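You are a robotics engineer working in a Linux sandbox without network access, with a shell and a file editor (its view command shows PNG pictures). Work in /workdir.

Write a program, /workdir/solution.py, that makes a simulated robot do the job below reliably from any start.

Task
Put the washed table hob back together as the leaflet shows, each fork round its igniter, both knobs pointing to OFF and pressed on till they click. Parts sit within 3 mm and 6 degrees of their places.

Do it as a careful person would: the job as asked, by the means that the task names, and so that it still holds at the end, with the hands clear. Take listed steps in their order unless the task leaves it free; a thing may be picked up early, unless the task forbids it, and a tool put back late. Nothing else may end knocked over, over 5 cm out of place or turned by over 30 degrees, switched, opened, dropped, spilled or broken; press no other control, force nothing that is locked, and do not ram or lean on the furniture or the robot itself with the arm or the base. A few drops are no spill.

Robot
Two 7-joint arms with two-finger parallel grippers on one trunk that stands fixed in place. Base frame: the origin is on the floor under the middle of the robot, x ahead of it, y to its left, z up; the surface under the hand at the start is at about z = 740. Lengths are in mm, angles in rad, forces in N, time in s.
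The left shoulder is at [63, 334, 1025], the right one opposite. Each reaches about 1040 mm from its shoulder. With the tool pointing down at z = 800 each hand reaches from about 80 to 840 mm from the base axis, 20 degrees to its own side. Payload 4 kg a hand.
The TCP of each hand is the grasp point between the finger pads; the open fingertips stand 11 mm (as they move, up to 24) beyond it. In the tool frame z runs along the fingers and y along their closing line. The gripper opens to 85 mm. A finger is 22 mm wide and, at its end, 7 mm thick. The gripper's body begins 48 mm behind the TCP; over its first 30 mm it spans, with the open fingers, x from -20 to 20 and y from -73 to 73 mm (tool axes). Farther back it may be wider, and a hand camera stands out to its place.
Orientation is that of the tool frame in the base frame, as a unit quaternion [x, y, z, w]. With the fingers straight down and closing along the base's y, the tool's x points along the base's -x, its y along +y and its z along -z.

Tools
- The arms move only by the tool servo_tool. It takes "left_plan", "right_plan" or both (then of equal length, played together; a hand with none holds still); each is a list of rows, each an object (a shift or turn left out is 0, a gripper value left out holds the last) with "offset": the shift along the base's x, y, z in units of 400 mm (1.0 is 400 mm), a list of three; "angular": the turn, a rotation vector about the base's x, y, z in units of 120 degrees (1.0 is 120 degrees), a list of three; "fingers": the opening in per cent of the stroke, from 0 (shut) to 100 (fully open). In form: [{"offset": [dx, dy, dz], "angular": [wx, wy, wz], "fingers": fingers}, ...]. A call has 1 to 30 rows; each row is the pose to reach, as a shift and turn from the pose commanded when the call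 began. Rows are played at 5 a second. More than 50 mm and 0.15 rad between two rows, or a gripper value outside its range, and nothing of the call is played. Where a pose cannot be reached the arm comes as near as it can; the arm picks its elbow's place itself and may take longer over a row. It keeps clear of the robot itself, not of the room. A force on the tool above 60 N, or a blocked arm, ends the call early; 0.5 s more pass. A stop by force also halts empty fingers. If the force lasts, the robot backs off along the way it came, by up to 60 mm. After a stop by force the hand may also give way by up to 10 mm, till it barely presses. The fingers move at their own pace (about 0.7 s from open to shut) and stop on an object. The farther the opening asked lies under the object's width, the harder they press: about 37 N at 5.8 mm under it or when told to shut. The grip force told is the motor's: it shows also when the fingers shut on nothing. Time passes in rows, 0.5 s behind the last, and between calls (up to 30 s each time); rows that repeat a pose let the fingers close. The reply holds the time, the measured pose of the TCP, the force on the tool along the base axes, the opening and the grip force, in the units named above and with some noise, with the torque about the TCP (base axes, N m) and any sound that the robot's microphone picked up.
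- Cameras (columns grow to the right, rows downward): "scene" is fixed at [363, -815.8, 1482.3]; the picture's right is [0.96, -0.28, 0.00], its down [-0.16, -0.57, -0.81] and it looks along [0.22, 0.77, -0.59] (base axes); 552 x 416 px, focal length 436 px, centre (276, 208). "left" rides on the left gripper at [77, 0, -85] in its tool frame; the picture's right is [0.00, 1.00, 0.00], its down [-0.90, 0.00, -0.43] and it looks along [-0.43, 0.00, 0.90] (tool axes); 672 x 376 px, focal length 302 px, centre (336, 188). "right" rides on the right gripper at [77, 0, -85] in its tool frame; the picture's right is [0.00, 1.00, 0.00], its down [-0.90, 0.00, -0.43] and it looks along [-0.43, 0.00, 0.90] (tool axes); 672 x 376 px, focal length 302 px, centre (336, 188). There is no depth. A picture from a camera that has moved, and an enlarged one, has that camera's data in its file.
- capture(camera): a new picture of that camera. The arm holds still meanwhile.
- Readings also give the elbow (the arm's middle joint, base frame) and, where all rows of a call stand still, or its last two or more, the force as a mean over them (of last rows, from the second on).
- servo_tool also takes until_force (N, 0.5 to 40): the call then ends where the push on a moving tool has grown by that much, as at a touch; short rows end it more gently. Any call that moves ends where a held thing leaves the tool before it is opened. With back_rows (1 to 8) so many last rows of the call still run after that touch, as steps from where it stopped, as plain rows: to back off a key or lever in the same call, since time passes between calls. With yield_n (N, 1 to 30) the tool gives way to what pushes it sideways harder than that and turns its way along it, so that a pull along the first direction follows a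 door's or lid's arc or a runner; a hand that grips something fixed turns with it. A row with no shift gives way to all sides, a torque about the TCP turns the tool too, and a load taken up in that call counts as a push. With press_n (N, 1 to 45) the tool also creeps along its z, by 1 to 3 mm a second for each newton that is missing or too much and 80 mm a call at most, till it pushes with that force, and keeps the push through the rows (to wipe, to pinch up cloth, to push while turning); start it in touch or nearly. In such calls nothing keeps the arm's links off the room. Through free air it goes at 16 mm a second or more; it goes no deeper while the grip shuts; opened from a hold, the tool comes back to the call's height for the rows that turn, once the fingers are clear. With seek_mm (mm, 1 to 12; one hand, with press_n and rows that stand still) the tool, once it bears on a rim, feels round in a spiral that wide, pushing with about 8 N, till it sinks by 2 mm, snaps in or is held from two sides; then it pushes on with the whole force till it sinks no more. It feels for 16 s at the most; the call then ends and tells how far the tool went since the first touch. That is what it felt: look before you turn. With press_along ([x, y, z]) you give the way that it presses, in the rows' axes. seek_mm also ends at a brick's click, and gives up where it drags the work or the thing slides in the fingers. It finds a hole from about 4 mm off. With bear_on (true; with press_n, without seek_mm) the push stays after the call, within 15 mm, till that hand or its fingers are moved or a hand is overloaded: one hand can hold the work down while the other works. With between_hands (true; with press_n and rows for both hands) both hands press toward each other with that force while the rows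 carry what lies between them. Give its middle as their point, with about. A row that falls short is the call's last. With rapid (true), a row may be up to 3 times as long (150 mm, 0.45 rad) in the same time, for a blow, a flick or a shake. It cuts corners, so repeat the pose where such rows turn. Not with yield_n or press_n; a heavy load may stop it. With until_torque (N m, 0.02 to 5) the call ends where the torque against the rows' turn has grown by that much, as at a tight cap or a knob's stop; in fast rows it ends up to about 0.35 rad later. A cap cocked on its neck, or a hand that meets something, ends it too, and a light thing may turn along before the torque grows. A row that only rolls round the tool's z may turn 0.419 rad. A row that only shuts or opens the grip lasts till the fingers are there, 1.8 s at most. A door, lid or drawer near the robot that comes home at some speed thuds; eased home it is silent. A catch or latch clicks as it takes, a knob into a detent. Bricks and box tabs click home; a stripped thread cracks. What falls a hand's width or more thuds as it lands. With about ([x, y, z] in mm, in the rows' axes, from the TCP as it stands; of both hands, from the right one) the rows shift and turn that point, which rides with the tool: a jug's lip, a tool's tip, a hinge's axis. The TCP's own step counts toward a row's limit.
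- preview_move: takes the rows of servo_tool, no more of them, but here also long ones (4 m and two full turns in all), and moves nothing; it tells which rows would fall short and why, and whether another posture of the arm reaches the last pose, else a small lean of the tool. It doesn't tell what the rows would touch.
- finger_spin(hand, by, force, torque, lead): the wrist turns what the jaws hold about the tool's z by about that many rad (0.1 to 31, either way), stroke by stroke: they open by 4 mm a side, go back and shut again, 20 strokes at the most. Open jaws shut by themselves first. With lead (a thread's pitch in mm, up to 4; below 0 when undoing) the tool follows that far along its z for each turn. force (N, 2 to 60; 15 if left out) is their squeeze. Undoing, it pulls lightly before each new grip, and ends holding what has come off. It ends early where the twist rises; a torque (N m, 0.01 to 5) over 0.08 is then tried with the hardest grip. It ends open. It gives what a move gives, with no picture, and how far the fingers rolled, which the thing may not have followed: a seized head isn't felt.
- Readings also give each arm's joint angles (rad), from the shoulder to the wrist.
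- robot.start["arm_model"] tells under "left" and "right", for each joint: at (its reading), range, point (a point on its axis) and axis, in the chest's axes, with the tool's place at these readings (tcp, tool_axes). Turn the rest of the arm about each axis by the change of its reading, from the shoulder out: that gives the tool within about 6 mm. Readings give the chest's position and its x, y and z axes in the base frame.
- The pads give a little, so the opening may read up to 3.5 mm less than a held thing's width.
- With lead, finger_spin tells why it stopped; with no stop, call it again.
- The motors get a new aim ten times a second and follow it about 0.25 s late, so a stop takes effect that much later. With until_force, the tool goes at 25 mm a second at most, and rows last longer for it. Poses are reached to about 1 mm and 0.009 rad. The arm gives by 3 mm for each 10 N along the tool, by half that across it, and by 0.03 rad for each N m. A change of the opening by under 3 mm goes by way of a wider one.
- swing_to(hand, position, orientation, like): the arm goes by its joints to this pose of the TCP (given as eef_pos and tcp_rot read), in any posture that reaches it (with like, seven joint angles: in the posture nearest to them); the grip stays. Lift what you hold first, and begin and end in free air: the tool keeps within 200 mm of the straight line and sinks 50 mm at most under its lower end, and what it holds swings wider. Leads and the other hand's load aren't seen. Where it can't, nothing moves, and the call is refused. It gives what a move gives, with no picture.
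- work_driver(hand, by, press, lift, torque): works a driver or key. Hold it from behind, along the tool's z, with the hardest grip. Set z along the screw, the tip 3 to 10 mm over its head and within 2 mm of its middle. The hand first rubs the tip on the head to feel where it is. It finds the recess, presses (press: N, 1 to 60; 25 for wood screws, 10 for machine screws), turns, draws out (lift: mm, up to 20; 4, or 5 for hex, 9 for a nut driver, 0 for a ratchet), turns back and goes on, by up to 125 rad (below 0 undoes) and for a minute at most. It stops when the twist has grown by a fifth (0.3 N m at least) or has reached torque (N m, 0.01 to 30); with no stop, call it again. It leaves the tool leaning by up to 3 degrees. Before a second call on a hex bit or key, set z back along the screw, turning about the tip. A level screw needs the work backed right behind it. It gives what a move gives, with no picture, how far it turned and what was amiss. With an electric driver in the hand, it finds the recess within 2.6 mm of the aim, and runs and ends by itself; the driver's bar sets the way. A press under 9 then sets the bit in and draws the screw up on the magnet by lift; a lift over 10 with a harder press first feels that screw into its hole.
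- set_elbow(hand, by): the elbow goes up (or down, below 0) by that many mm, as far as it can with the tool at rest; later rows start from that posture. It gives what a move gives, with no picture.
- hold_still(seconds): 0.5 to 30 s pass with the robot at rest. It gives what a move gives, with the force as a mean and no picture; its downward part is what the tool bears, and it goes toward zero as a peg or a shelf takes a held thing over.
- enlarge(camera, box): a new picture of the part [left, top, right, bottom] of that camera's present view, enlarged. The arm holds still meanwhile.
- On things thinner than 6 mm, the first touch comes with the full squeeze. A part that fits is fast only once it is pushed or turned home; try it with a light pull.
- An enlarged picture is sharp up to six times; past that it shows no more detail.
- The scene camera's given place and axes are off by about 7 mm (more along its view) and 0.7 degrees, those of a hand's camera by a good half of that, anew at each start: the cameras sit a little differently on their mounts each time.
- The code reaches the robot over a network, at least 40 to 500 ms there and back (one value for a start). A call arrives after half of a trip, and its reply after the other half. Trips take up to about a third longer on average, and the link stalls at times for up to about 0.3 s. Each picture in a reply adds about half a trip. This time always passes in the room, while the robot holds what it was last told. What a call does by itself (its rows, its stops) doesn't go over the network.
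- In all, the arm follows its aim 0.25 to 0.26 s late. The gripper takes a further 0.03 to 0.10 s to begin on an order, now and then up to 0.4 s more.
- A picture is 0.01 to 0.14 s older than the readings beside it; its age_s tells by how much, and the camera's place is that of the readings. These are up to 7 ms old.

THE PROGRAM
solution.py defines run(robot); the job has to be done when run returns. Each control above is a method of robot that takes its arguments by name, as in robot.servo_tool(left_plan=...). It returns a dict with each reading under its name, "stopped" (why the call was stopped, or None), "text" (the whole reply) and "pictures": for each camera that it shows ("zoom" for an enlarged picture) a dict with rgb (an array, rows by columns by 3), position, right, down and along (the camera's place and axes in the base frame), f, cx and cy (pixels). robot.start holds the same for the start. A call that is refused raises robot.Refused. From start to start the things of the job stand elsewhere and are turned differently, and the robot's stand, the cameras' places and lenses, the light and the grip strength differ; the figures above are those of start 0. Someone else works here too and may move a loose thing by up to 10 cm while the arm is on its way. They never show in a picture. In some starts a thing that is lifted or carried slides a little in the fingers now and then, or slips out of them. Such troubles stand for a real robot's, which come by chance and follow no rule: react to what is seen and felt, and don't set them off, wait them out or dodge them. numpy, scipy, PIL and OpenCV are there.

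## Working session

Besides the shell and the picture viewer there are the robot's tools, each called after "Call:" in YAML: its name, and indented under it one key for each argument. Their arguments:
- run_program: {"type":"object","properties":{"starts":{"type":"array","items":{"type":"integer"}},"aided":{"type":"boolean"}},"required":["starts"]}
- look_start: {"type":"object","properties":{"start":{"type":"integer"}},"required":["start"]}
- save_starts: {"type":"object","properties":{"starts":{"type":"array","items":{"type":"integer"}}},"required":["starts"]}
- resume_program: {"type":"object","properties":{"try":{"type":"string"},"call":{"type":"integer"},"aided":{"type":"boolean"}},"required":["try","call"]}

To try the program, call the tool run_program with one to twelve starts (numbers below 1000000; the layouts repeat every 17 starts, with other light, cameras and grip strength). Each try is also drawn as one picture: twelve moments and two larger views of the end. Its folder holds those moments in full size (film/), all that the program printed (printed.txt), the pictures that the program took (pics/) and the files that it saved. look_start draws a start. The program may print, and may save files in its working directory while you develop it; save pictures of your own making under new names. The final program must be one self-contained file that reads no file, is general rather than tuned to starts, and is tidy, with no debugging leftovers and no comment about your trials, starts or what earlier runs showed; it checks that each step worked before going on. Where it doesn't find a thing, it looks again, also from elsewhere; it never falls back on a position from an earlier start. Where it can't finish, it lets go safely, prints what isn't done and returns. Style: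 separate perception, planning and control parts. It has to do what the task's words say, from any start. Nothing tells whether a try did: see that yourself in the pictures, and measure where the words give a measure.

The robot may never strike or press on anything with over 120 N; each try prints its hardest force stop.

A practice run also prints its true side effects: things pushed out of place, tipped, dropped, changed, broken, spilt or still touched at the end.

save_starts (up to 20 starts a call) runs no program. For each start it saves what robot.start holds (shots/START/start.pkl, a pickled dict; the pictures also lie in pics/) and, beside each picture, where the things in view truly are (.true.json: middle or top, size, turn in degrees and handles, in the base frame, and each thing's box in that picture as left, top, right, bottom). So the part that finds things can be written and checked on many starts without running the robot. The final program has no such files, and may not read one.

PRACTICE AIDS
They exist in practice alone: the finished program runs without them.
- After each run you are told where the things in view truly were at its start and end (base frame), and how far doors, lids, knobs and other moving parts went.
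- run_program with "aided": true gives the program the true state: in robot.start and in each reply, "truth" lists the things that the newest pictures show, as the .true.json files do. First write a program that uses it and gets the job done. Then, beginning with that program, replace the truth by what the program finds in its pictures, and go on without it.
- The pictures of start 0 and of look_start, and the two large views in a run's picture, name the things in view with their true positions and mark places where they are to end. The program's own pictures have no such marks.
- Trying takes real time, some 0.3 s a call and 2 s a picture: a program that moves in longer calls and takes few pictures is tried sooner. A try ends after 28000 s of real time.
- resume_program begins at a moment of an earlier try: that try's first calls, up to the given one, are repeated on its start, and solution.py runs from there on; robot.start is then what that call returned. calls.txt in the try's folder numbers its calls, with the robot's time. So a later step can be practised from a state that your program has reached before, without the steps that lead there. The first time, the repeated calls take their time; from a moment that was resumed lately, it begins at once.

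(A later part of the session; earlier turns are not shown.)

View /workdir/runs/017_start6/film.png

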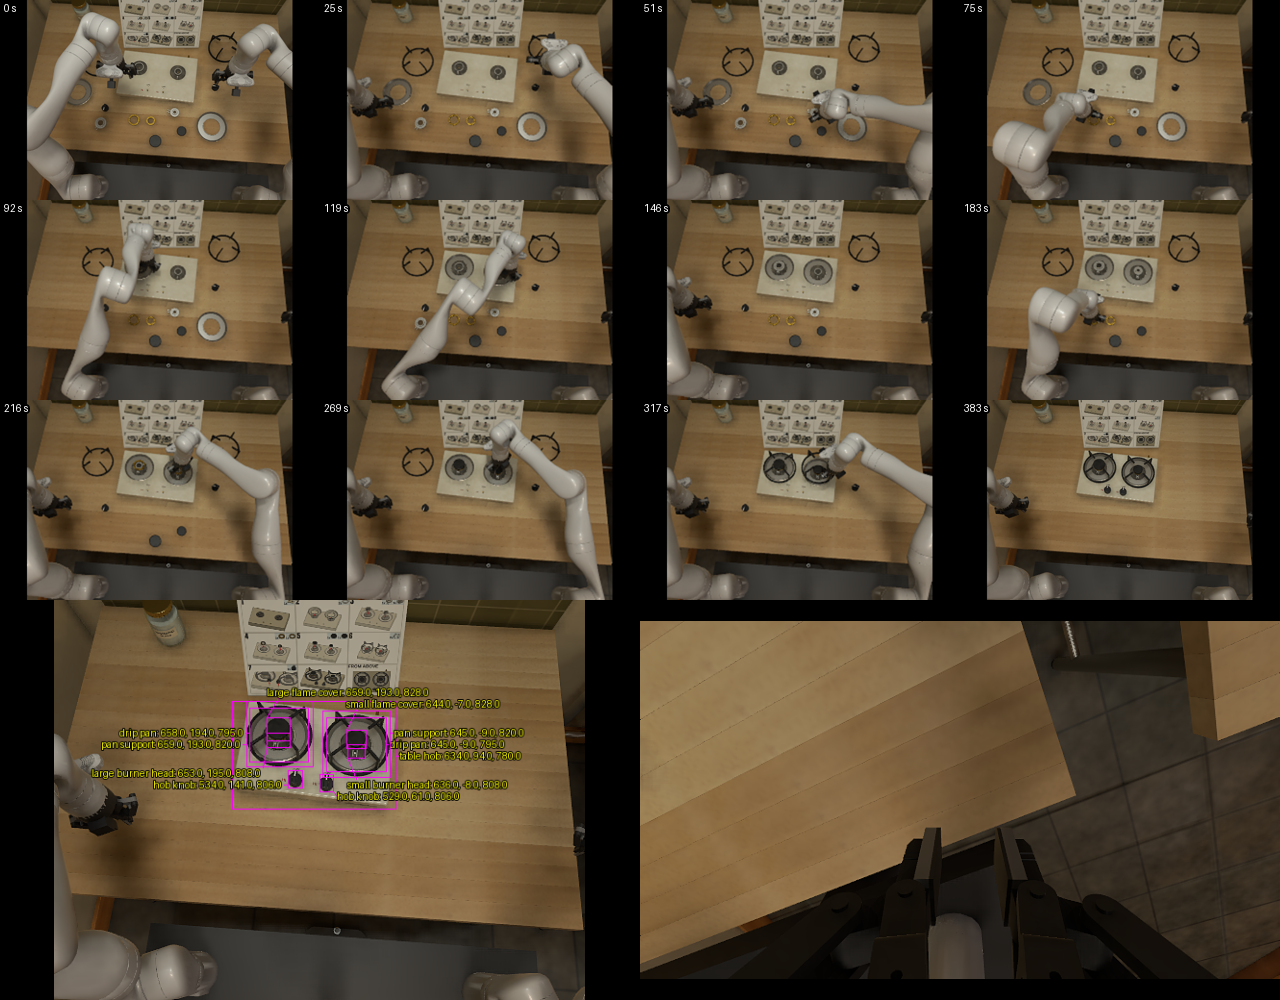

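```bash
cd /workdir; cut -c1-170 runs/017_start6/printed.txt | head -120
```

```text
51s calib right [-2.8  2.8 -3.1] [ 0.44 -0.35 -0.31] (652.2 94.4 740.0 h-3.6 t0.0)
75s calib left [ 5.2  2.1 -1.5] [-0.03 -0.12  0.34] (651.8 92.6 740.0 h-3.6 t0.0)
   #33 fit_lying drip pan          q1.09 c0.84 d[-0.1 -0.3 0.0] r[0.0 0.0 -0.0] (517.9 512.8 740.0 h-0.0 t0.0)
81s drip pan left last=True cost 2.1 lean -0 from az15 d490 tw-0 to az-18 d610 tw-0
   #37 took w35.8 F[-0.1  0.4 -1.7] held-nominal [0.4 0.  1.9]
   #39 fit_held  drip pan          q0.94 c0.59 d[-0.2 -0.9 0.2] r[0.0 -0.4 -0.0] (657.3 193.1 831.9 h-108.3 t0.5)
   #39 fit_lying large burner      q1.02 c0.59 d[0.0 -0.8 0.0] r[0.0 0.0 -0.0] (658.2 193.6 790.0 h-3.6 t0.0)
   #44 set_down short 5.2 off [-0.4 -0.3] F[-0.5 -0.4 -0.2]
   #47 fit_lying large burner      q0.84 c0.91 d[0.3 0.1 0.0] r[0.0 0.0 -0.0] (658.4 193.7 790.0 h-3.6 t0.0)
   #47 fit_lying drip pan          q1.08 c0.84 d[0.3 -0.6 0.0] r[0.0 0.0 -0.0] (658.4 193.0 790.0 h-108.6 t0.0)
   #47 refine    drip pan          q1.12 c0.84 d[-0.0 0.1 -0.4] r[0.4 0.2 0.0] (658.4 193.1 789.6 h-108.6 t0.4)
   => seated True off [-0.  -0.7]
   #49 fit_lying drip pan          q1.13 c0.84 d[0.3 -0.9 0.0] r[0.0 0.0 0.0] (379.8 -195.1 740.0 h0.0 t0.0)
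103s drip pan left last=True cost 0.7 lean -0 from az-64 d616 tw4 to az-35 d676 tw1
   #53 took w35.9 F[ 0.9 -0.6 -0.9] held-nominal [0.1 0.  1.9]
   #55 fit_held  drip pan          q0.92 c0.58 d[-1.3 -1.0 0.3] r[-0.2 -0.2 -0.0] (645.4 -9.1 830.7 h-123.9 t0.2)
   #55 fit_lying small burner      q1.10 c0.53 d[-0.3 -0.7 0.0] r[0.0 0.0 -0.0] (645.2 -9.9 790.0 h-3.6 t0.0)
   #60 set_down short 4.9 off [-0.5 -0.3] F[-0.4 -0.2  0. ]
   #63 fit_lying small burner      q0.90 c0.93 d[0.2 -0.4 0.0] r[0.0 0.0 -0.0] (645.4 -10.3 790.0 h-3.6 t0.0)
   #63 fit_lying drip pan          q1.03 c0.83 d[-1.0 0.1 0.0] r[0.0 0.0 0.0] (644.2 -9.7 790.0 h-123.6 t0.0)
   #63 refine    drip pan          q1.07 c0.83 d[0.1 0.3 -0.4] r[-0.3 0.2 -0.0] (644.3 -9.4 789.6 h-123.6 t0.4)
   => seated True off [-1.2  0.6]
   #65 fit_lying large burner head q0.93 c1.00 d[0.1 -0.1 0.0] r[0.0 0.0 3.9] (357.8 362.8 740.0 h145.7 t0.0)
126s large burner head left last=True cost 0.9 lean -0 from az6 d300 tw-41 to az-13 d614 tw9
   #69 took w58.0 F[ 0.2 -0.5 -1.6] held-nominal [1.1 0.  0.7]
   #71 fit_held  large burner head q0.77 c0.90 d[-2.0 -0.8 0.7] r[-0.1 0.1 -0.4] (628.0 193.4 831.3 h177.0 t0.2)
   #71 fit_lying large burner      q0.93 c0.84 d[-0.5 0.2 0.0] r[0.0 0.0 -0.0] (658.0 193.9 790.0 h-3.6 t0.0)
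   #73 set_down short -0.8 off [-0.4  1.3] F[0.2 0.3 0.3]
   #76 fit_lying large burner      q0.86 c0.47 d[0.7 0.5 0.0] r[0.0 0.0 -0.0] (658.7 194.4 790.0 h-3.6 t0.0)
   #76 fit_lying large burner head q1.09 c1.00 d[0.6 -0.4 0.0] r[0.0 0.0 -0.1] (658.5 193.5 797.0 h176.4 t0.0)
   #76 refine    large burner head q1.08 c1.00 d[0.2 -0.0 -0.0] r[-0.0 -0.6 0.0] (658.7 193.5 797.0 h176.4 t0.6)
   => seated True off [-0.2 -0.9]
   #79 fit_lying small burner head q1.24 c1.00 d[-0.2 0.7 0.0] r[0.0 0.0 0.2] (438.0 -4.2 740.0 h78.7 t0.0)
149s small burner head right last=True cost 2.1 lean 5 from az41 d498 tw8 to az29 d668 tw118
   #83 took w45.6 F[ 0.   0.4 -0.7] held-nominal [0.4 0.  0. ]
   #85 fit_held  small burner head q0.88 c0.90 d[-0.9 0.6 -0.0] r[0.5 0.2 0.2] (669.5 -26.1 831.2 h176.3 t0.3)
   #85 fit_lying small burner      q0.95 c0.86 d[-0.0 2.4 0.0] r[0.0 0.0 -0.0] (645.4 -7.8 790.0 h-3.6 t0.0)
   #87 set_down short -0.0 off [ 0.2 -0.1] F[-0.7 -0.7  6.4]
   #90 fit_lying small burner      q0.85 c0.63 d[-0.5 0.5 0.0] r[0.0 0.0 -0.0] (644.9 -7.4 790.0 h-3.6 t0.0)
   #90 fit_lying small burner head q0.97 c1.00 d[-0.8 -0.4 0.0] r[0.0 0.0 0.1] (644.6 -8.2 797.0 h176.6 t0.0)
   #90 refine    small burner head q1.02 c1.00 d[-0.9 0.5 2.0] r[-0.1 0.4 0.1] (643.8 -7.7 799.0 h176.7 t0.5)
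   => seated True off [-0.3 -0.9]
   #94 fit_lying large flame ring  q0.99 c1.00 d[0.0 -0.2 0.0] r[0.0 0.0 7.0] (388.1 199.3 740.0 h15.9 t0.0)
176s large flame ring left last=True cost 1.4 lean -0 from az-22 d353 tw8 to az-13 d614 tw-6
   #99 took w57.8 F[-0.4 -1.  -0.7] held-nominal [-0.2  0.  -0.5]
   #101 fit_held  large flame ring  q1.01 c0.91 d[-1.0 -0.8 -0.2] r[-0.0 -0.4 -0.1] (630.8 201.4 841.0 h-18.3 t0.7)
   #101 fit_lying large burner head q0.89 c0.79 d[0.1 -0.1 0.0] r[0.0 0.0 -1.3] (658.7 193.4 797.0 h175.1 t0.0)
   #104 set_down short 0.4 off [0.6 1.3] F[0.2 0.6 0.6]
   #107 fit_lying large burner head q1.10 c0.58 d[0.1 -0.0 0.0] r[0.0 0.0 0.0] (658.8 193.4 797.0 h175.1 t0.0)
   #107 fit_lying large flame ring  q1.08 c0.94 d[0.8 -0.8 0.0] r[0.0 0.0 0.2] (659.5 192.6 816.0 h-18.3 t0.0)
   #107 refine    large flame ring  q1.08 c0.90 d[-0.1 0.2 -0.5] r[0.6 -0.4 -0.2] (659.3 192.8 815.5 h-18.6 t0.7)
   => seated True off [ 0.7 -0.7]
   #110 fit_lying small flame ring  q1.02 c1.00 d[-0.1 1.0 0.0] r[0.0 0.0 19.6] (389.3 115.2 740.0 h18.9 t0.0)
201s small flame ring right last=True cost 1.1 lean 5 from az53 d552 tw5 to az29 d666 tw8
   #114 took w45.5 F[-0.4  0.   0. ] held-nominal [-0.8  0.  -0.3]
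   #116 fit_held  small flame ring  q0.96 c0.91 d[-0.2 0.7 -0.7] r[0.3 -0.7 0.1] (621.9 -23.8 842.6 h36.3 t0.8)
   #116 fit_lying small burner head q0.97 c0.82 d[-0.2 -0.4 0.0] r[0.0 0.0 0.2] (644.4 -8.6 797.0 h176.8 t0.0)
   #121 set_down short 0.8 off [0.6 0.7] F[-0.1  0.3 -0.4]
   #124 fit_lying small burner head q0.96 c0.63 d[-0.1 0.3 0.0] r[0.0 0.0 0.2] (644.4 -8.3 797.0 h177.0 t0.0)
   #124 fit_lying small flame ring  q1.03 c0.95 d[-0.0 1.5 0.0] r[0.0 0.0 1.0] (644.4 -7.1 816.0 h37.4 t0.0)
   #124 refine    small flame ring  q1.07 c0.89 d[-0.3 -0.3 -1.0] r[-0.0 0.1 -0.1] (644.1 -7.4 815.0 h37.4 t0.1)
   => seated True off [0.1 1.1]
   #127 fit_lying large flame cover q0.77 c1.00 d[-0.3 -1.0 0.0] r[0.0 0.0 -0.0] (287.5 82.2 740.0 h-0.0 t0.0)
227s large flame cover left last=True cost 1.2 lean -0 from az-47 d336 tw2 to az-13 d615 tw-6
   #131 took w60.1 F[-0.4  0.9 -2.2] held-nominal [-0.3  0.   1.1]
   #133 fit_held  large flame cover q0.89 c0.77 d[-0.9 -0.5 -0.4] r[-0.0 -2.9 -0.0] (632.4 199.9 846.6 h-18.5 t2.8)
   #133 fit_lying large flame ring  q1.00 c0.70 d[-0.1 0.1 0.0] r[0.0 0.0 -0.3] (659.3 192.7 816.0 h-18.6 t0.0)
   #138 set_down short 0.5 off [1.3 0.4] F[-0.5  0.  -2.3]
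   #141 fit_lying large flame ring  q0.00 c0.04 d[-1.5 0.3 0.0] r[0.0 0.0 -0.0] (657.9 193.0 816.0 h-18.6 t0.0)
   #141 fit_lying large flame cover q0.76 c1.00 d[0.5 -0.7 0.0] r[0.0 0.0 -0.0] (659.9 192.0 821.0 h-18.6 t0.0)
   #141 refine    large flame cover q0.97 c1.00 d[-1.0 0.3 -1.4] r[-0.0 -0.8 0.0] (658.9 192.3 819.6 h-18.6 t0.8)
   => seated True off [ 0.5 -0.7]
   #144 fit_lying small flame cover q0.88 c1.00 d[-0.9 -0.5 0.0] r[0.0 0.0 -0.0] (346.0 -44.3 740.0 h-0.0 t0.0)
253s small flame cover right last=True cost 1.3 lean -0 from az45 d404 tw0 to az29 d668 tw13
   #148 took w47.5 F[ 0.4 -0.8 -1. ] held-nominal [-1.  0. -0.]
   #150 fit_held  small flame cover q0.88 c0.70 d[-0.1 0.7 -0.3] r[0.0 -0.1 -0.0] (622.8 -25.8 846.4 h41.6 t0.1)
   #150 fit_lying small flame ring  q0.86 c0.87 d[-0.2 -0.3 0.0] r[0.0 0.0 0.1] (644.2 -7.4 816.0 h37.5 t0.0)
   #155 set_down short 0.4 off [0.5 0.2] F[-1.4 -1.7  4.8]
   #158 fit_lying small flame ring  q0.00 c0.04 d[-1.8 -1.6 0.0] r[0.0 0.0 0.0] (642.4 -9.0 816.0 h37.5 t0.0)
   #158 fit_lying small flame cover q0.85 c1.00 d[-0.2 0.8 0.0] r[0.0 0.0 -0.0] (644.0 -6.6 821.0 h41.4 t0.0)
   #158 refine    small flame cover q0.97 c1.00 d[-0.4 -0.4 -0.9] r[0.7 -0.6 -0.0] (643.6 -7.0 820.1 h41.4 t0.9)
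   => seated True off [-0.2  0.8]
   #161 fit_lying pan support       q1.02 c0.66 d[0.2 -0.6 0.0] r[0.0 0.0 -0.3] (702.4 432.7 740.0 h45.4 t0.0)
279s pan support left last=True cost 0.1 lean -0 from az5 d597 tw40 to az-9 d560 tw-40
   #165 took w6.6 F[-1.  -0.2 -3.5] held-nominal [-0.3  0.   1.1]
   #167 fit_held  pan support       q0.96 c0.53 d[-0.0 -0.7 -0.6] r[0.1 -0.2 0.1] (660.1 193.0 847.1 h131.5 t0.1)
   #167 fit_lying large burner      q0.94 c0.36 d[-0.7 0.0 0.0] r[0.0 0.0 0.0] (658.0 194.4 790.0 h-3.6 t0.0)
   #167 fit_lying drip pan          q0.99 c0.66 d[0.2 0.1 0.0] r[0.0 0.0 -0.0] (658.6 193.1 790.0 h-108.6 t0.0)
   #171 set_down short 0.6 off [ 1.  -0.2] F[-1.3  0.6 -3.6]
   #174 fit_lying large burner      q1.02 c0.40 d[-0.0 -0.2 0.0] r[0.0 0.0 0.0] (658.0 194.3 790.0 h-3.6 t0.0)
   #174 fit_lying drip pan          q1.11 c0.68 d[-0.2 -0.1 0.0] r[0.0 0.0 -0.0] (658.4 193.0 790.0 h-108.6 t0.0)
   #174 fit_lying pan support       q1.10 c0.48 d[0.5 -1.9 0.0] r[0.0 0.0 0.1] (658.8 191.9 790.0 h131.6 t0.0)
   #174 refine    pan support       q1.10 c0.49 d[-0.0 0.0 0.2] r[-0.0 0.1 0.0] (658.8 191.9 790.2 h131.6 t0.1)
   => seated True off [ 0.6 -1.8]
   #177 fit_lying pan support       q0.93 c0.80 d[-1.3 -0.3 0.0] r[0.0 0.0 -0.0] (832.2 -260.3 740.0 h58.1 t0.0)
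306s pan support right last=True cost 0.7 lean 10 from az9 d720 tw-41 to az27 d598 tw14
   #182 took w6.6 F[-0.6 -0.2 -3.4] held-nominal [0.1 0.  0.3]
   #184 fit_held  pan support       q0.99 c0.58 d[-0.0 0.4 -0.5] r[-0.5 -0.4 -0.2] (643.7 -8.7 848.5 h-138.8 t0.4)
   #184 fit_lying small burner      q0.85 c0.54 d[-1.3 -2.2 0.0] r[0.0 0.0 -0.0] (643.6 -9.5 790.0 h-3.6 t0.0)
   #184 fit_lying drip pan          q1.22 c0.79 d[0.3 0.8 0.0] r[0.0 0.0 -0.0] (644.6 -9.0 790.0 h-123.6 t0.0)
   #187 set_down short 1.1 off [ 0.5 -0.2] F[-0.5 -0.2 -2.1]
   #190 fit_lying small burner      q0.94 c0.54 d[2.0 1.8 0.0] r[0.0 0.0 -0.0] (645.6 -7.7 790.0 h-3.6 t0.0)
   #190 fit_lying drip pan          q1.24 c0.86 d[0.1 0.1 0.0] r[0.0 0.0 -0.0] (644.6 -8.9 790.0 h-123.6 t0.0)
   #190 fit_lying pan support       q1.03 c0.64 d[0.6 0.3 0.0] r[0.0 0.0 -0.0] (644.7 -8.9 790.0 h-138.6 t0.0)
   #190 refine    pan support       q1.05 c0.61 d[0.0 0.1 -0.3] r[0.2 0.1 -0.0] (644.7 -8.8 789.7 h-138.6 t0.2)
   => seated True off [-0.4 -0.6]
   #192 fit_lying hob knob          q1.07 c1.00 d[-0.4 1.2 0.0] r[0.0 0.0 0.9] (593.0 -212.1 740.0 h84.7 t0.0)
327s hob knob right last=True cost 0.9 lean -0 from az12 d546 tw72 to az45 d668 tw-48
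   #196 took w12.2 F[ 0.1 -0.1  0.3] held-nominal [-0.5  0.   0.3]
   #198 fit_held  hob knob          q1.23 c0.59 d[-1.4 0.7 2.0] r[0.5 0.8 0.1] (504.9 142.0 815.3 h-3.6 t1.0)
   #198 fit_lying spindle           q0.94 c1.00 d[-0.4 1.0 0.0] r[0.0 0.0 -0.5] (534.1 141.0 790.0 h-4.1 t0.0)
   #200 set_down short 9.0 off [-0.6 -0.1] F[-0.8 -0.9  0.6]
     call 201 {'press_n': 16, 'seek_mm': 4, 'press_along': [0, 0, -1]} stopped: stopped in row 3 (right hand): it sank and bears again, or is held from two sides; the com
right joints allow a turn about the tool's z of: [2.269, -4.363]
the right tool went since the first touch: [-0.7, -0.9, -0.8]
chest position: [-0.1, -0.0, 1024.8]
chest axes: [[1.0, 0.0, 0.0], [0.0, 1.0, 0.0], [0.0, 0.0, 1.0]]
heard: snap
stopped in row 3 (right hand): it sank and bears again, or is held from two sides; the commanded pose is now the measured one
   #204 fit_lying spindle           q0.00 c0.29 d[0.0 0.0 0.0] r[0.0 0.0 0.0] (534.1 141.0 790.0 h-4.1 t0.0)
```

```bash
cd /workdir && wc -l src/*.py dev_tail.py build.sh && cat build.sh && cat src/a_head.py src/b_models.py
```

```text
   63 src/a_head.py
  142 src/b_models.py
  387 src/c_perception.py
  233 src/d_planning.py
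  111 src/e_control.py
  295 src/f_job.py
   68 dev_tail.py
    3 build.sh
 1302 total
cd /workdir; cat src/[a-z]_*.py > sol.py
if [ "$1" = dev ]; then cat sol.py dev_tail.py > solution.py; fi
if [ "$1" = final ]; then cp sol.py solution.py; fi
"""Puts the washed table hob back together in the order of its leaflet.

Lengths are in mm and angles in degrees. A pose is a 4x4 matrix in the base frame.
"""
import itertools
from dataclasses import dataclass, field

import cv2
import numpy as np
from scipy import ndimage
from scipy.optimize import least_squares
from scipy.spatial.transform import Rotation

TABLE_Z = 740.0
WORK_AREA = np.array([(220.0, -560.0), (1040.0, 840.0)])


# ======================================================================================
# Geometry
# ======================================================================================

def pose(position=(0, 0, 0), yaw=0.0, rotation=None):
    matrix = np.eye(4)
    matrix[:3, :3] = Rotation.from_euler('z', yaw, degrees=True).as_matrix() if rotation is None else rotation
    matrix[:3, 3] = position
    return matrix


def inverse(matrix):
    return pose(-matrix[:3, 3] @ matrix[:3, :3], rotation=matrix[:3, :3].T)


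def transform(matrix, points):
    return np.asarray(points, float) @ matrix[:3, :3].T + matrix[:3, 3]


def nudged(matrix, step, axes=np.eye(3)):
    """The pose shifted by step[:3] and turned about its origin by step[3:], both in the given axes."""
    turn = Rotation.from_rotvec(axes @ step[3:], degrees=True).as_matrix()
    return pose(matrix[:3, 3] + axes @ step[:3], rotation=turn @ matrix[:3, :3])


def wrap(angle, period=360.0):
    return (angle + period / 2) % period - period / 2


def heading(matrix):
    return np.degrees(np.arctan2(matrix[1, 0], matrix[0, 0]))


def tilt(matrix):
    return np.degrees(np.arccos(np.clip(matrix[2, 2], -1, 1)))


def apart(first, second):
    """The level distance between two poses."""
    return np.linalg.norm(first[:2, 3] - second[:2, 3])


def direction(angle):
    return np.array([np.cos(np.radians(angle)), np.sin(np.radians(angle)), 0.0])


# ======================================================================================
# What the things look like. A thing's origin is the middle of its underside, and its x axis
# points along its fork, stripe or prong. The hob's points from the spindles to the burners.
# ======================================================================================

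STRIPE, STRAIGHT, ROUND, FAR_HALF, NEAR_HALF = range(5)


def circle(radius, z, x=0.0, y=0.0, sort=ROUND):
    """Edge samples: rows of position, tangent and sort.

    Some circles show clearly on one half only. A stripe's edge is lighter on its left.
    """
    angle = np.linspace(0, 2 * np.pi, int(np.clip(2 * radius, 16, 90)), endpoint=False)
    cos, sin, one = np.cos(angle), np.sin(angle), np.ones_like(angle)
    return np.c_[x + radius * cos, y + radius * sin, z * one, -sin, cos, 0 * one, sort * one]


def line(start, end, count, yaw=0.0, sort=STRAIGHT):
    start, end = transform(pose(yaw=yaw), [start, end])
    tangent = (end - start) / np.linalg.norm(end - start)
    share = (np.arange(count)[:, None] + 0.5) / count
    return np.c_[start + share * (end - start), np.tile(tangent, (count, 1)), np.full(count, sort)]


def rails(x0, x1, offsets, z, count, yaw=0.0):
    """Pairs of edges along x, at these offsets to either side."""
    return [line((x0, side * y, z), (x1, side * y, z), count, yaw) for y in offsets for side in (-1, 1)]


def tube(inner, outer, z0, z1, x=0.0, y=0.0):
    return 'tube', pose((x, y, 0)), (inner, outer, z0, z1)


def block(x0, x1, y0, y1, z0, z1, yaw=0.0):
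    return 'block', pose(yaw=yaw), (x0, x1, y0, y1, z0, z1)


@dataclass(eq=False)
class Shape:
    name: str
    kind: str
    radius: float           # of the round body
    height: float
    period: float           # the turn after which the outline repeats, 0 for a round one
    marks: tuple            # (radii, height) of the circles by which it is first spotted
    solids: list
    edges: np.ndarray

    def __post_init__(self):
        self.edges = np.vstack(self.edges)


def pan_shape():
    return Shape('drip pan', 'pan', 77.5, 10, 0, ((43.2, 77.5), 5),
                 [tube(43.2, 69, 0, 2), tube(74, 77, 5, 9.7)],
                 [circle(43.1, 2.7), circle(69, 2), circle(77, 9.7)])


def head_shape(size, radius):
    boss, bore = radius - 9.5, radius - 15
    fork = [block(radius - 1, 40, y, y + 2.5, 10, 14) for y in (-6.5, 4)]
    return Shape(size + ' burner head', 'head', radius, 23, 360, ((radius, bore), 20),
                 [tube(bore, boss, 0, 21.5), tube(bore, boss - 1.5, 21.5, 23), tube(bore, radius - 0.4, 9, 19)] + fork,
                 [circle(radius - 0.4, 19), circle(bore, 23), circle(boss, 19), circle(boss - 1.5, 23)]
                 + rails(radius + 1, 40, (4, 6.3), 14, 7))


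def ring_shape(size, radius):
    inner, outer, teeth = radius - 8.6, radius - 0.3, int(radius) - 5
    edges = [circle(outer, 0), circle(inner, 0), circle(outer - 0.2, 11), circle(inner + 1, 11)]
    for yaw in np.arange(teeth) * 360 / teeth:
        edges += rails(inner + 2, radius - 1, (1.5,), 11, 2, yaw)
    return Shape(size + ' flame ring', 'ring', radius, 11, 360 / teeth, ((radius, inner), 4),
                 [tube(inner, outer, 0, 4), tube(inner + 1, outer - 0.2, 4, 11)], edges)


def cover_shape(size, radius):
    return Shape(size + ' flame cover', 'cover', radius, 14, 0, ((radius,), 10),
                 [tube(0, radius - 9.5, 0, 6), tube(0, radius, 6, 12.5), tube(0, radius - 1.5, 12.5, 14)],
                 [circle(radius, 12.5, sort=FAR_HALF), circle(radius - 1.5, 14, sort=NEAR_HALF)])


def support_shape():
    solids, edges = [tube(79.3, 87, 0, 5.5)], [circle(radius, z) for radius in (79.3, 87) for z in (0, 5.5)]
    for yaw in range(0, 360, 90):
        solids += [block(36, 86, -3.3, 3.3, 51.5, 59.3, yaw), block(80, 86, -3.3, 3.3, 0, 59.3, yaw)]
        edges += rails(37, 85, (3.3,), 59.3, 8, yaw) + rails(37, 79, (3.3,), 51.5, 7, yaw)
    return Shape('pan support', 'support', 87, 60, 90, ((80, 87), 4), solids, edges)


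def knob_shape():
    stripe = [(17, 1.6, 28.3), (3, 1.6, 28.3), (3, -1.6, 28.3), (17, -1.6, 28.3)]
    return Shape('hob knob', 'knob', 18, 28, 360, ((18,), 8),
                 [tube(0, 18, 0, 12.5), block(-17, 17, -5.5, 5.5, 12.5, 28)],
                 [circle(18, 12.5), circle(18, 0)] + rails(-16, 16, (5.5,), 28, 12) + [line((x, -4.5, 28), (x, 4.5, 28), 4) for x in (-17, 17)]
                 + [line(*ends, count, sort=STRIPE) for ends, count in zip(zip(stripe, stripe[1:]), (16, 3, 16))])


def burner_shape(size, radius):
    """The dark disc on the hob with its cup and igniter."""
    inner, outer = radius - 8.7, radius - 4.1
    return Shape(size + ' burner', 'fixture', 41, 30, 0, ((41,), 3),
                 [tube(0, 41, 0, 4), tube(inner, outer, 4, 15.2), tube(0, 2.5, 4, 30, x=-35)],
                 [circle(41, 0), circle(41, 4), circle(inner, 15.2), circle(outer, 15.7)])


def spindle_shape():
    """A knob's spindle with the tick that marks OFF."""
    return Shape('spindle', 'fixture', 3, 14, 0, ((3,), 14), [tube(0, 3, 0, 14)],
                 [circle(3, 0), circle(3, 14)] + rails(20.3, 25, (0.6,), 0, 5))


def hob_shape():
    edges = rails(-140, 85, (199,), 48.5, 20) + [line((x, -190, 48.5), (x, 190, 48.5), 30) for x in (-150, 95)]
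    return Shape('table hob', 'fixture', 250, HOB_TOP, 360, ((), 0), [block(-150, 95, -199, 199, 0, 48.5)], edges)


HOB_TOP = 50.0
BURNER_RADIUS = {'large': 29.0, 'small': 23.0}
BURNER_AT = {'large': pose((0, 102, HOB_TOP)), 'small': pose((0, -102, HOB_TOP))}
SPINDLE_AT = {'large': pose((-120, 40, HOB_TOP)), 'small': pose((-120, -40, HOB_TOP))}
HOB, SPINDLE, PAN, SUPPORT, KNOB = hob_shape(), spindle_shape(), pan_shape(), support_shape(), knob_shape()
BURNERS = {size: burner_shape(size, radius) for size, radius in BURNER_RADIUS.items()}
HEADS = {size: head_shape(size, radius) for size, radius in BURNER_RADIUS.items()}
RINGS = {size: ring_shape(size, radius) for size, radius in BURNER_RADIUS.items()}
COVERS = {size: cover_shape(size, radius + 1) for size, radius in BURNER_RADIUS.items()}
PART_SHAPES = [PAN, *HEADS.values(), *RINGS.values(), *COVERS.values(), SUPPORT, KNOB]


@dataclass(eq=False)
class Thing:
    shape: Shape
    place: np.ndarray = None    # None while it is not known
    fixed: bool = False         # part of the hob, or seated on it


def fingertip_reach(width):
    """How far the fingertips stand beyond the TCP at this opening."""
    return np.interp(width, [0, 20, 34, 46, 58, 70, 85], [24.1, 24, 23.2, 21.6, 19.3, 16, 11])
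```

```bash
cd /workdir && cat src/c_perception.py
```

```text
# ======================================================================================
# Perception: edge models fitted to the pictures of the hand cameras
# ======================================================================================

def camera_pose(picture):
    left, _, right = np.linalg.svd(np.array([picture['right'], picture['down'], picture['along']]).T)
    return pose(picture['position'], rotation=left @ right)


def edge_fields(rgb):
    """Two complex images: twice the direction across the edges (of size 1 on a clear one), and the rise in light."""
    image = np.log(cv2.GaussianBlur(rgb, (0, 0), 1.0) + 25)
    dx, dy = (cv2.Sobel(image, cv2.CV_32F, *order, scale=1 / 8) for order in ((1, 0), (0, 1)))
    xx, yy, xy = (dx * dx).sum(2), (dy * dy).sum(2), (dx * dy).sum(2)
    return (xx - yy + 2j * xy) / (xx + yy + 0.07 ** 2), dx.sum(2) + 1j * dy.sum(2)


def sample(image, pixels):
    """The image's values at pixel positions, given as an array of two or three axes."""
    grid = np.float32(pixels - 0.5).reshape(-1, pixels.shape[-2], 2)
    values = cv2.remap(image, grid, None, cv2.INTER_LINEAR, borderMode=cv2.BORDER_REPLICATE)
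    return values.reshape(pixels.shape[:-1] + image.shape[2:])


def hidden_by(shape, place, points, eye):
    """Which of the points the shape hides from the eye."""
    hidden = np.zeros(len(points), bool)
    for kind, frame, size in shape.solids:
        local = inverse(place @ frame)
        start = transform(local, points)
        ray = transform(local, eye) - start
        ray = ray / np.linalg.norm(ray, axis=1, keepdims=True) + 1e-9
        bounds = np.reshape(size[2:] if kind == 'tube' else size, (-1, 2)) + (0.15, -0.15)
        axes = slice(3 - len(bounds), 3)
        cuts = (bounds.T[:, None] - start[:, axes]) / ray[:, axes]
        enter, leave = np.maximum(cuts.min(0).max(1), 0), cuts.max(0).min(1)
        hit = enter < leave
        if kind == 'tube':
            nearest = np.clip(-(start * ray)[:, :2].sum(1) / (ray[:, :2] ** 2).sum(1), enter, leave)
            radii = [np.hypot(*(start + along[:, None] * ray)[:, :2].T) for along in (nearest, enter, leave)]
            hit &= (radii[0] < size[1] - 0.15) & (np.maximum(radii[1], radii[2]) > size[0] + 0.15)
        hidden |= hit
    return hidden


@dataclass
class Outline:
    points: np.ndarray
    pixels: np.ndarray
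    normals: np.ndarray
    stripe: np.ndarray
    cover: float            # the share of the unhidden edges that is in view


class View:
    """A picture of a hand camera. `correction` is the camera's true pose in its stated frame."""

    def __init__(self, picture, tool, width, correction):
        self.stated, self.tool, self.width = camera_pose(picture), tool, width
        self.focal, self.centre = picture['f'], np.array([picture['cx'], picture['cy']])
        self.rgb = np.float32(picture['rgb'])
        self.smooth = cv2.GaussianBlur(self.rgb, (0, 0), 0.7)
        self.field, self.rise = edge_fields(self.rgb)
        self.correct(correction)

    def correct(self, correction):
        self.camera = self.stated @ correction
        self.eye, self.from_base = self.camera[:3, 3], inverse(self.camera)
        self.open = np.zeros(self.rgb.shape[:2], np.uint8)
        self.open[2:-2, 2:-2] = 1
        for outline in self.finger_outlines():
            cv2.fillConvexPoly(self.open, cv2.convexHull(np.int32(self.project(transform(self.tool, outline)))), 0)

    def finger_outlines(self):
        tip, gap = fingertip_reach(self.width), self.width / 2
        sections = [(tip, 11.5, gap - 1, gap + 8), (tip - 30, 12, gap - 1, gap + 15),
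                    (tip - 48, 15, gap - 5, gap + 30), (-55, 21, gap / 3, 66 + gap / 6)]
        for side, pair in itertools.product((-1, 1), zip(sections, sections[1:])):
            yield [(x, side * y, z) for z, half, *span in pair for x in (-half, half) for y in span]

    def project(self, points):
        local = transform(self.from_base, points)
        return self.centre + self.focal * local[..., :2] / np.maximum(local[..., 2:], 1.0)

    def on_level(self, pixel, z):
        """The point at height z that a pixel shows."""
        ray = self.camera[:3, :3] @ np.r_[(pixel - self.centre) / self.focal, 1]
        return self.eye + ray * (z - self.eye[2]) / ray[2]

    def index(self, pixels):
        return tuple(np.int32(np.clip(pixels[..., 1 - axis], 0, size - 1)) for axis, size in enumerate(self.open.shape))

    def shows(self, pixels):
        """Which pixels lie in the picture and beside the fingers."""
        return self.open[self.index(pixels)] > 0

    def colours(self, points):
        pixels = self.project(points)
        return sample(self.smooth, pixels)[self.shows(pixels)]

    def trace(self, points, tangents, sorts, cover=1.0):
        pixels = self.project(points)
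        along = self.project(points + 0.1 * tangents) - pixels
        normals = along[:, ::-1] * (1, -1) / (np.linalg.norm(along, axis=1, keepdims=True) + 1e-9)
        return Outline(points, pixels, normals, sorts == STRIPE, cover)

    def outline(self, shape, place, others=(), edges=None):
        """The shape's edges as far as they show, with the other things in front of it."""
        edges = shape.edges if edges is None else edges
        points, sorts = transform(place, edges[:, :3]), edges[:, 6]
        sight = transform(inverse(place), self.eye) - edges[:, :3]
        near = (sight[:, 0] * edges[:, 4] - sight[:, 1] * edges[:, 3]) / np.linalg.norm(sight, axis=1) > 0.15
        facing = ~hidden_by(shape, place, points, self.eye) & (sorts != np.where(near, FAR_HALF, NEAR_HALF))
        keep = facing & self.shows(self.project(points))
        for other in others:
            if apart(place, other.place) < shape.radius + other.shape.radius + 80:
                keep &= ~hidden_by(other.shape, other.place, points, self.eye)
        return self.trace(points[keep], edges[keep, 3:6] @ place[:3, :3].T, sorts[keep], keep.sum() / max(facing.sum(), 1))

    def agreement(self, outline, shifts=0.0):
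        """How well the picture's edges run along the outline's, from -1 to 1 for each of its points."""
        index = self.index(outline.pixels + shifts)
        across = outline.normals[:, 0] - 1j * outline.normals[:, 1]
        merit = (self.field[index] * across ** 2).real * self.open[index]
        if outline.stripe.any():
            merit[outline.stripe & ((self.rise[index] * across).real < 0)] = -0.3
        return merit

    def nearest_edges(self, outline, reach):
        """For each point, the distance along its normal to the best edge nearby, and that edge's weight."""
        steps = np.arange(-reach - 1, reach + 1.01, 0.5)
        profile = sample(self.smooth, outline.pixels[:, None] + steps[:, None] * outline.normals[:, None])
        change = profile[:, 2:] - profile[:, :-2]
        slope = np.linalg.norm(change, axis=2) * ~(outline.stripe[:, None] & (change.sum(2) < 0))
        before, middle, after = slope[:, :-2], slope[:, 1:-1], slope[:, 2:]
        merit = np.sqrt(middle) * ((middle >= before) & (middle > after)) * np.exp(-(steps[2:-2] / reach) ** 2)
        best = np.arange(len(profile)), merit.argmax(1)
        bend = np.minimum(before[best] - 2 * middle[best] + after[best], -1e-6)
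        distance = steps[2:-2][best[1]] + 0.5 * np.clip((before[best] - after[best]) / (2 * bend), -1, 1)
        return distance, np.maximum(self.agreement(outline, distance[:, None] * outline.normals), 0) * (merit[best] > 0)


@dataclass(eq=False)
class Sighting:
    shape: Shape
    place: np.ndarray
    score: float            # the share of the outline in view that the picture confirms
    cover: float            # the share of the outline that is in view
    view: View


LYING = (30, 30, 0, 0, 0, 20)


def refine(view, shape, place, freedom=LYING, axes=np.eye(3), others=(), reaches=(3, 2.5, 2, 1.5, 1.5)):
    """Pulls the shape's edges onto the picture's. `freedom` is how far each of the six motions may plausibly go."""
    scale = np.array(freedom, float) * ((1, 1, 1) + (np.pi / 180,) * 3)
    moved = np.zeros(6)
    for reach in (*reaches, None):
        outline = view.outline(shape, place, others)
        points, pixels, normals = outline.points, outline.pixels, outline.normals
        if len(points) < 12:
            return Sighting(shape, place, 0.0, outline.cover, view)
        distance, weight = view.nearest_edges(outline, reach or 1.5)
        if reach is None:
            return Sighting(shape, place, np.mean(weight * np.exp(-distance ** 2 / 2)), outline.cover, view)
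        motions = [np.broadcast_to(axis, points.shape) for axis in axes.T]
        motions += [np.cross(axis, points - place[:3, 3]) for axis in axes.T]
        slopes = np.array([((view.project(points + 1e-3 * m) - pixels) * normals).sum(1) for m in motions]).T * 1e3 * scale
        step = np.zeros(6)
        for spread in (reach, reach / 2, reach / 3):
            weighted = slopes.T * weight / (1 + ((distance - slopes @ step) / spread) ** 2) ** 2
            step = np.linalg.solve(weighted @ slopes + np.eye(6), weighted @ distance - moved)
        moved += step
        place = nudged(place, step * freedom, axes)


def slide(view, shape, place, reach, others=(), edges=None):
    """Shifts the shape across the view, by up to `reach` mm, to where its edges agree best."""
    edges = shape.edges if edges is None else edges
    outline = view.outline(shape, place, others, edges[::1 + len(edges) // 250])
    if len(outline.points) < 12:
        return 0.0, place
    middle = outline.points.mean(0)
    pixel_size = transform(view.from_base, middle)[2] / view.focal
    span = int(reach / pixel_size) + 1
    shifts = np.mgrid[-span:span + 1, -span:span + 1].reshape(2, -1).T
    merit = view.agreement(outline, shifts[:, None]).mean(1)
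    shift = view.on_level(view.project(middle) + shifts[merit.argmax()], middle[2]) - middle
    return merit.max(), pose(shift) @ place


def headings(view, shape, place):
    """The three turns of the shape about its axis at which its straight edges agree best."""
    edges = shape.edges[shape.edges[:, 6] < ROUND]
    turns = [place @ pose(yaw=yaw) for yaw in np.arange(0, shape.period, 4.0)]
    outline = view.trace(np.vstack([transform(turn, edges[:, :3]) for turn in turns]),
                         np.vstack([edges[:, 3:6] @ turn[:3, :3].T for turn in turns]), np.tile(edges[:, 6], len(turns)))
    merits = view.agreement(outline).reshape(len(turns), -1).sum(1)
    peaks = merits >= ndimage.maximum_filter1d(merits, 1 + len(turns) // 20, mode='wrap')
    return [turns[index] for index in np.argsort(-merits) if peaks[index]][:3]


def fit_lying(view, shape, place, reach, others=(), turned=True):
    """Fits a level thing whose height is known. With `turned`, its heading is searched for too."""
    starts = [place]
    if turned and shape.period:
        place = slide(view, shape, place, reach, others, shape.edges[shape.edges[:, 6] >= ROUND])[1]
        starts, reach = headings(view, shape, place), 4
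    fits = [refine(view, shape, slide(view, shape, start, reach, others)[1], others=others) for start in starts]
    return max(fits, key=lambda fit: fit.score)


class TopView:
    """A view's edges laid out flat on the level z, over the part of the working area that it shows."""
    STEP = 1.5

    def __init__(self, view, z):
        coarse = np.mgrid[WORK_AREA[0][0]:WORK_AREA[1][0]:15, WORK_AREA[0][1]:WORK_AREA[1][1]:15].reshape(2, -1).T
        coarse = np.vstack([coarse[self.shown_at(view, coarse, z)], np.clip(view.eye[:2], *WORK_AREA)])
        self.corner = coarse.min(0) - 15
        cells = self.corner + self.STEP * np.indices(np.int32((np.ptp(coarse, axis=0) + 30) / self.STEP)).transpose(1, 2, 0)
        self.shown = cv2.erode(np.float32(self.shown_at(view, cells, z)), np.ones((3, 3)))
        self.field = edge_fields(sample(view.rgb, view.project(np.insert(cells, 2, z, axis=-1))))[0] * self.shown

    @staticmethod
    def shown_at(view, cells, z):
        steep = np.linalg.norm(cells - view.eye[:2], axis=-1) < 1.5 * (view.eye[2] - z)
        return steep & view.shows(view.project(np.insert(cells, 2, z, axis=-1)))

    def circles(self, radii, count):
        """The middles of the clearest sets of circles with these radii."""
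        span = int(max(radii) / self.STEP) + 2
        rows, columns = np.mgrid[-span:span + 1, -span:span + 1]
        band = sum(np.exp(-(np.hypot(rows, columns) - radius / self.STEP) ** 2) for radius in radii)
        kernel = band * np.exp(2j * np.arctan2(rows, columns))

        def spread(image, weights):
            return cv2.filter2D(np.float32(image), -1, np.float32(weights), borderType=cv2.BORDER_CONSTANT)

        merit = spread(self.field.real, kernel.real) + spread(self.field.imag, kernel.imag)
        merit /= np.maximum(spread(self.shown, band), 0.6 * band.sum())
        peaks = np.argwhere((merit > 0.18) & (merit == cv2.dilate(merit, np.ones((15, 15)))))
        return self.corner + self.STEP * peaks[np.argsort(-merit[tuple(peaks.T)])[:count]]


def looks_like(view, shape, place, table):
    """Whether the top face at this place has the shape's colour, judged against the table's colour."""
    share, z = FACES[shape.kind]
    colours = view.colours(transform(place, circle(share * shape.radius, z)[:, :3]))
    if len(colours) < 5:
        return False
    red, green, blue = np.log((np.median(colours, axis=0) + 8) / (table + 8))
    light, grey = (red + green + blue) / 3, red - blue < -0.15
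    if shape.kind == 'cover':
        face = np.vstack([circle(share * shape.radius, z)[:, :3] for share in (0.2, 0.35, 0.5, 0.65)])
        pixels = view.project(transform(place, face))
        if (np.abs(view.field[view.index(pixels)]) * view.shows(pixels)).mean() > 0.2:
            return False
    if shape.kind == 'ring':
        return green - blue > 0.12 or (light > 0.3 and green - blue > -0.17)
    if shape.kind in ('pan', 'head'):
        return grey and light > -0.8
    return light < -0.7 or (grey and light < 0.4)


FACES = {'pan': (0.72, 2), 'head': (0.82, 19), 'ring': (0.85, 9), 'cover': (0.6, 14), 'support': (0.955, 5), 'knob': (0.7, 12.5)}
CLEAR_SCORE = {'pan': 0.62, 'head': 0.72, 'ring': 0.5, 'cover': 0.88, 'support': 0.75, 'knob': 0.68, 'fixture': 0.75}


def quality(sighting):
    """The score against that of a clear view of this kind of thing."""
    return sighting.score / CLEAR_SCORE[sighting.shape.kind]


def table_colour(view):
    points = np.mgrid[300:600:10, -300:650:10, TABLE_Z:TABLE_Z + 1].reshape(3, -1).T
    return np.median(view.colours(points), axis=0)


def find_parts(view, table, level=TABLE_Z, others=(), shapes=PART_SHAPES):
    """The parts that stand on this level. Where several kinds fit one spot, the best fit counts."""
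    top, sightings = TopView(view, level + 10), []
    for shape in shapes:
        radii, height = shape.marks
        for spot in top.circles(radii, 10):
            place = pose(view.on_level(view.project(np.r_[spot, level + 10]), level + height) - (0, 0, height))
            if looks_like(view, shape, place, table):
                fit = fit_lying(view, shape, place, 5, others)
                if quality(fit) > 0.65 and fit.cover > 0.55 and looks_like(view, shape, fit.place, table):
                    sightings.append(fit)
    sightings.sort(key=lambda fit: -quality(fit))
    return [fit for rank, fit in enumerate(sightings)
            if all(apart(fit.place, better.place) > 25 for better in sightings[:rank])]


def hob_things(place):
    """The hob's body, its burners and its spindles."""
    return ([Thing(HOB, place, True)] + [Thing(BURNERS[size], place @ at, True) for size, at in BURNER_AT.items()]
            + [Thing(SPINDLE, place @ at, True) for at in SPINDLE_AT.values()])


def find_hob(view):
    """The hob's pose, from two dark discs at the right distance and the outline round them; or None."""
    spacing = apart(*BURNER_AT.values())
    whole = Shape('hob with burners', 'fixture', 250, 80, 360, ((), 0), HOB.solids, [HOB.edges] + [
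        BURNERS[size].edges + np.r_[at[:3, 3], 0, 0, 0, 0] for size, at in BURNER_AT.items()])
    fits = []
    for large, small in itertools.permutations(TopView(view, TABLE_Z + HOB_TOP + 3).circles((41,), 6), 2):
        if abs(np.linalg.norm(large - small) - spacing) < 14:
            yaw = np.degrees(np.arctan2(*(large - small)[::-1])) - 90
            place = pose(np.r_[(large + small) / 2, TABLE_Z], yaw)
            body = refine(view, HOB, place, reaches=(8, 6, 4, 3, 2))
            if apart(body.place, place) < 10:
                fits.append((body.score, refine(view, whole, place)))
    score, best = max(fits, key=lambda fit: fit[0], default=(0, None))
    return best.place if score > 0.3 and best.cover > 0.5 else None


def calibrate(views, things):
    """Finds how the camera really sits on its mount from views of things at rest, and their true places."""
    step = np.zeros(6)
    for reach in (14, 5, 3):
        marks = []
        for view, (number, thing) in itertools.product(views, enumerate(things)):
            usable = thing.shape is not HOB and (thing.shape is not SPINDLE or reach < 10)
            if usable and view.outline(thing.shape, thing.place, things[:1]).cover > 0.65:
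                fit = fit_lying(view, thing.shape, thing.place, reach, things[:1], turned=False)
                if quality(fit) > 0.65 and fit.cover > 0.6:
                    point = view.outline(thing.shape, fit.place).points.mean(0)
                    marks.append((inverse(view.stated), number, point - fit.place[:3, 3], view.project(point), view))
        if len(marks) < 12:
            return None

        def misfit(unknowns):
            undo, shifts = inverse(nudged(np.eye(4), unknowns[:6])), unknowns[6:].reshape(-1, 2)
            errors = []
            for to_camera, number, offset, pixel, view in marks:
                local = transform(undo @ to_camera, things[number].place[:3, 3] + offset + np.r_[shifts[number], 0])
                errors.append(view.centre + view.focal * local[:2] / local[2] - pixel)
            return np.r_[np.ravel(errors), unknowns[:6] / (20, 20, 40, 2, 2, 2), unknowns[6:] / 50]

        result = least_squares(misfit, np.r_[step, np.zeros(2 * len(things))], loss='soft_l1', f_scale=0.3)
        step = result.x[:6]
        for thing, shift in zip(things, result.x[6:].reshape(-1, 2)):
            thing.place = pose(np.r_[shift, 0]) @ thing.place
        large, small = things[1].place[:3, 3], things[2].place[:3, 3]
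        hob = pose(np.r_[(large + small)[:2] / 2, TABLE_Z], np.degrees(np.arctan2(*(large - small)[1::-1])) - 90)
        for thing, fresh in zip(things, hob_things(hob)):
            thing.place = fresh.place
        for view in views:
            view.correct(nudged(np.eye(4), step))
    return nudged(np.eye(4), step) if np.median(np.abs(result.fun[:2 * len(marks)])) < 0.5 else None


def best_spots(sightings, count):
    """Groups sightings of one shape by place, and gives the places with the most support."""
    groups = []
    for fit in sorted(sightings, key=lambda fit: -quality(fit) * fit.cover):
        group = next((group for group in groups if apart(group[0].place, fit.place) < 25), None)
        if group is None:
            groups.append([fit])
        else:
            group.append(fit)
    support = [sum(quality(fit) * fit.cover - 0.55 for fit in group) for group in groups]
    return [groups[index][0].place for index in np.argsort(support)[::-1][:count] if support[index] > 0.2]


HELD = (3, 0.5, 4, 1.5, 5, 2)
LOOSE = (5, 5, 4, 4, 4, 10)


def fit_held(view, shape, expected):
    """The pose of the part in the fingers. It may have slid or swung since it was last seen."""
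    axes = view.tool[:3, :3]
    best = refine(view, shape, expected, HELD, axes)
    if quality(best) < 0.85:
        for drop, swing in itertools.product((0, 5, 10), (0, -8, 8, -16, 16)):
            start = view.tool @ pose((0, 0, 15))
            start = nudged(start, np.array([0, 0, 0, 0, swing, 0]), axes) @ inverse(start) @ expected
            start = slide(view, shape, pose((0, 0, -drop)) @ start, 6)[1]
            fit = refine(view, shape, start, HELD, axes)
            if fit.score * min(fit.cover / max(best.cover, 0.01), 1) > best.score + 0.04:
                best = fit
    return best
```

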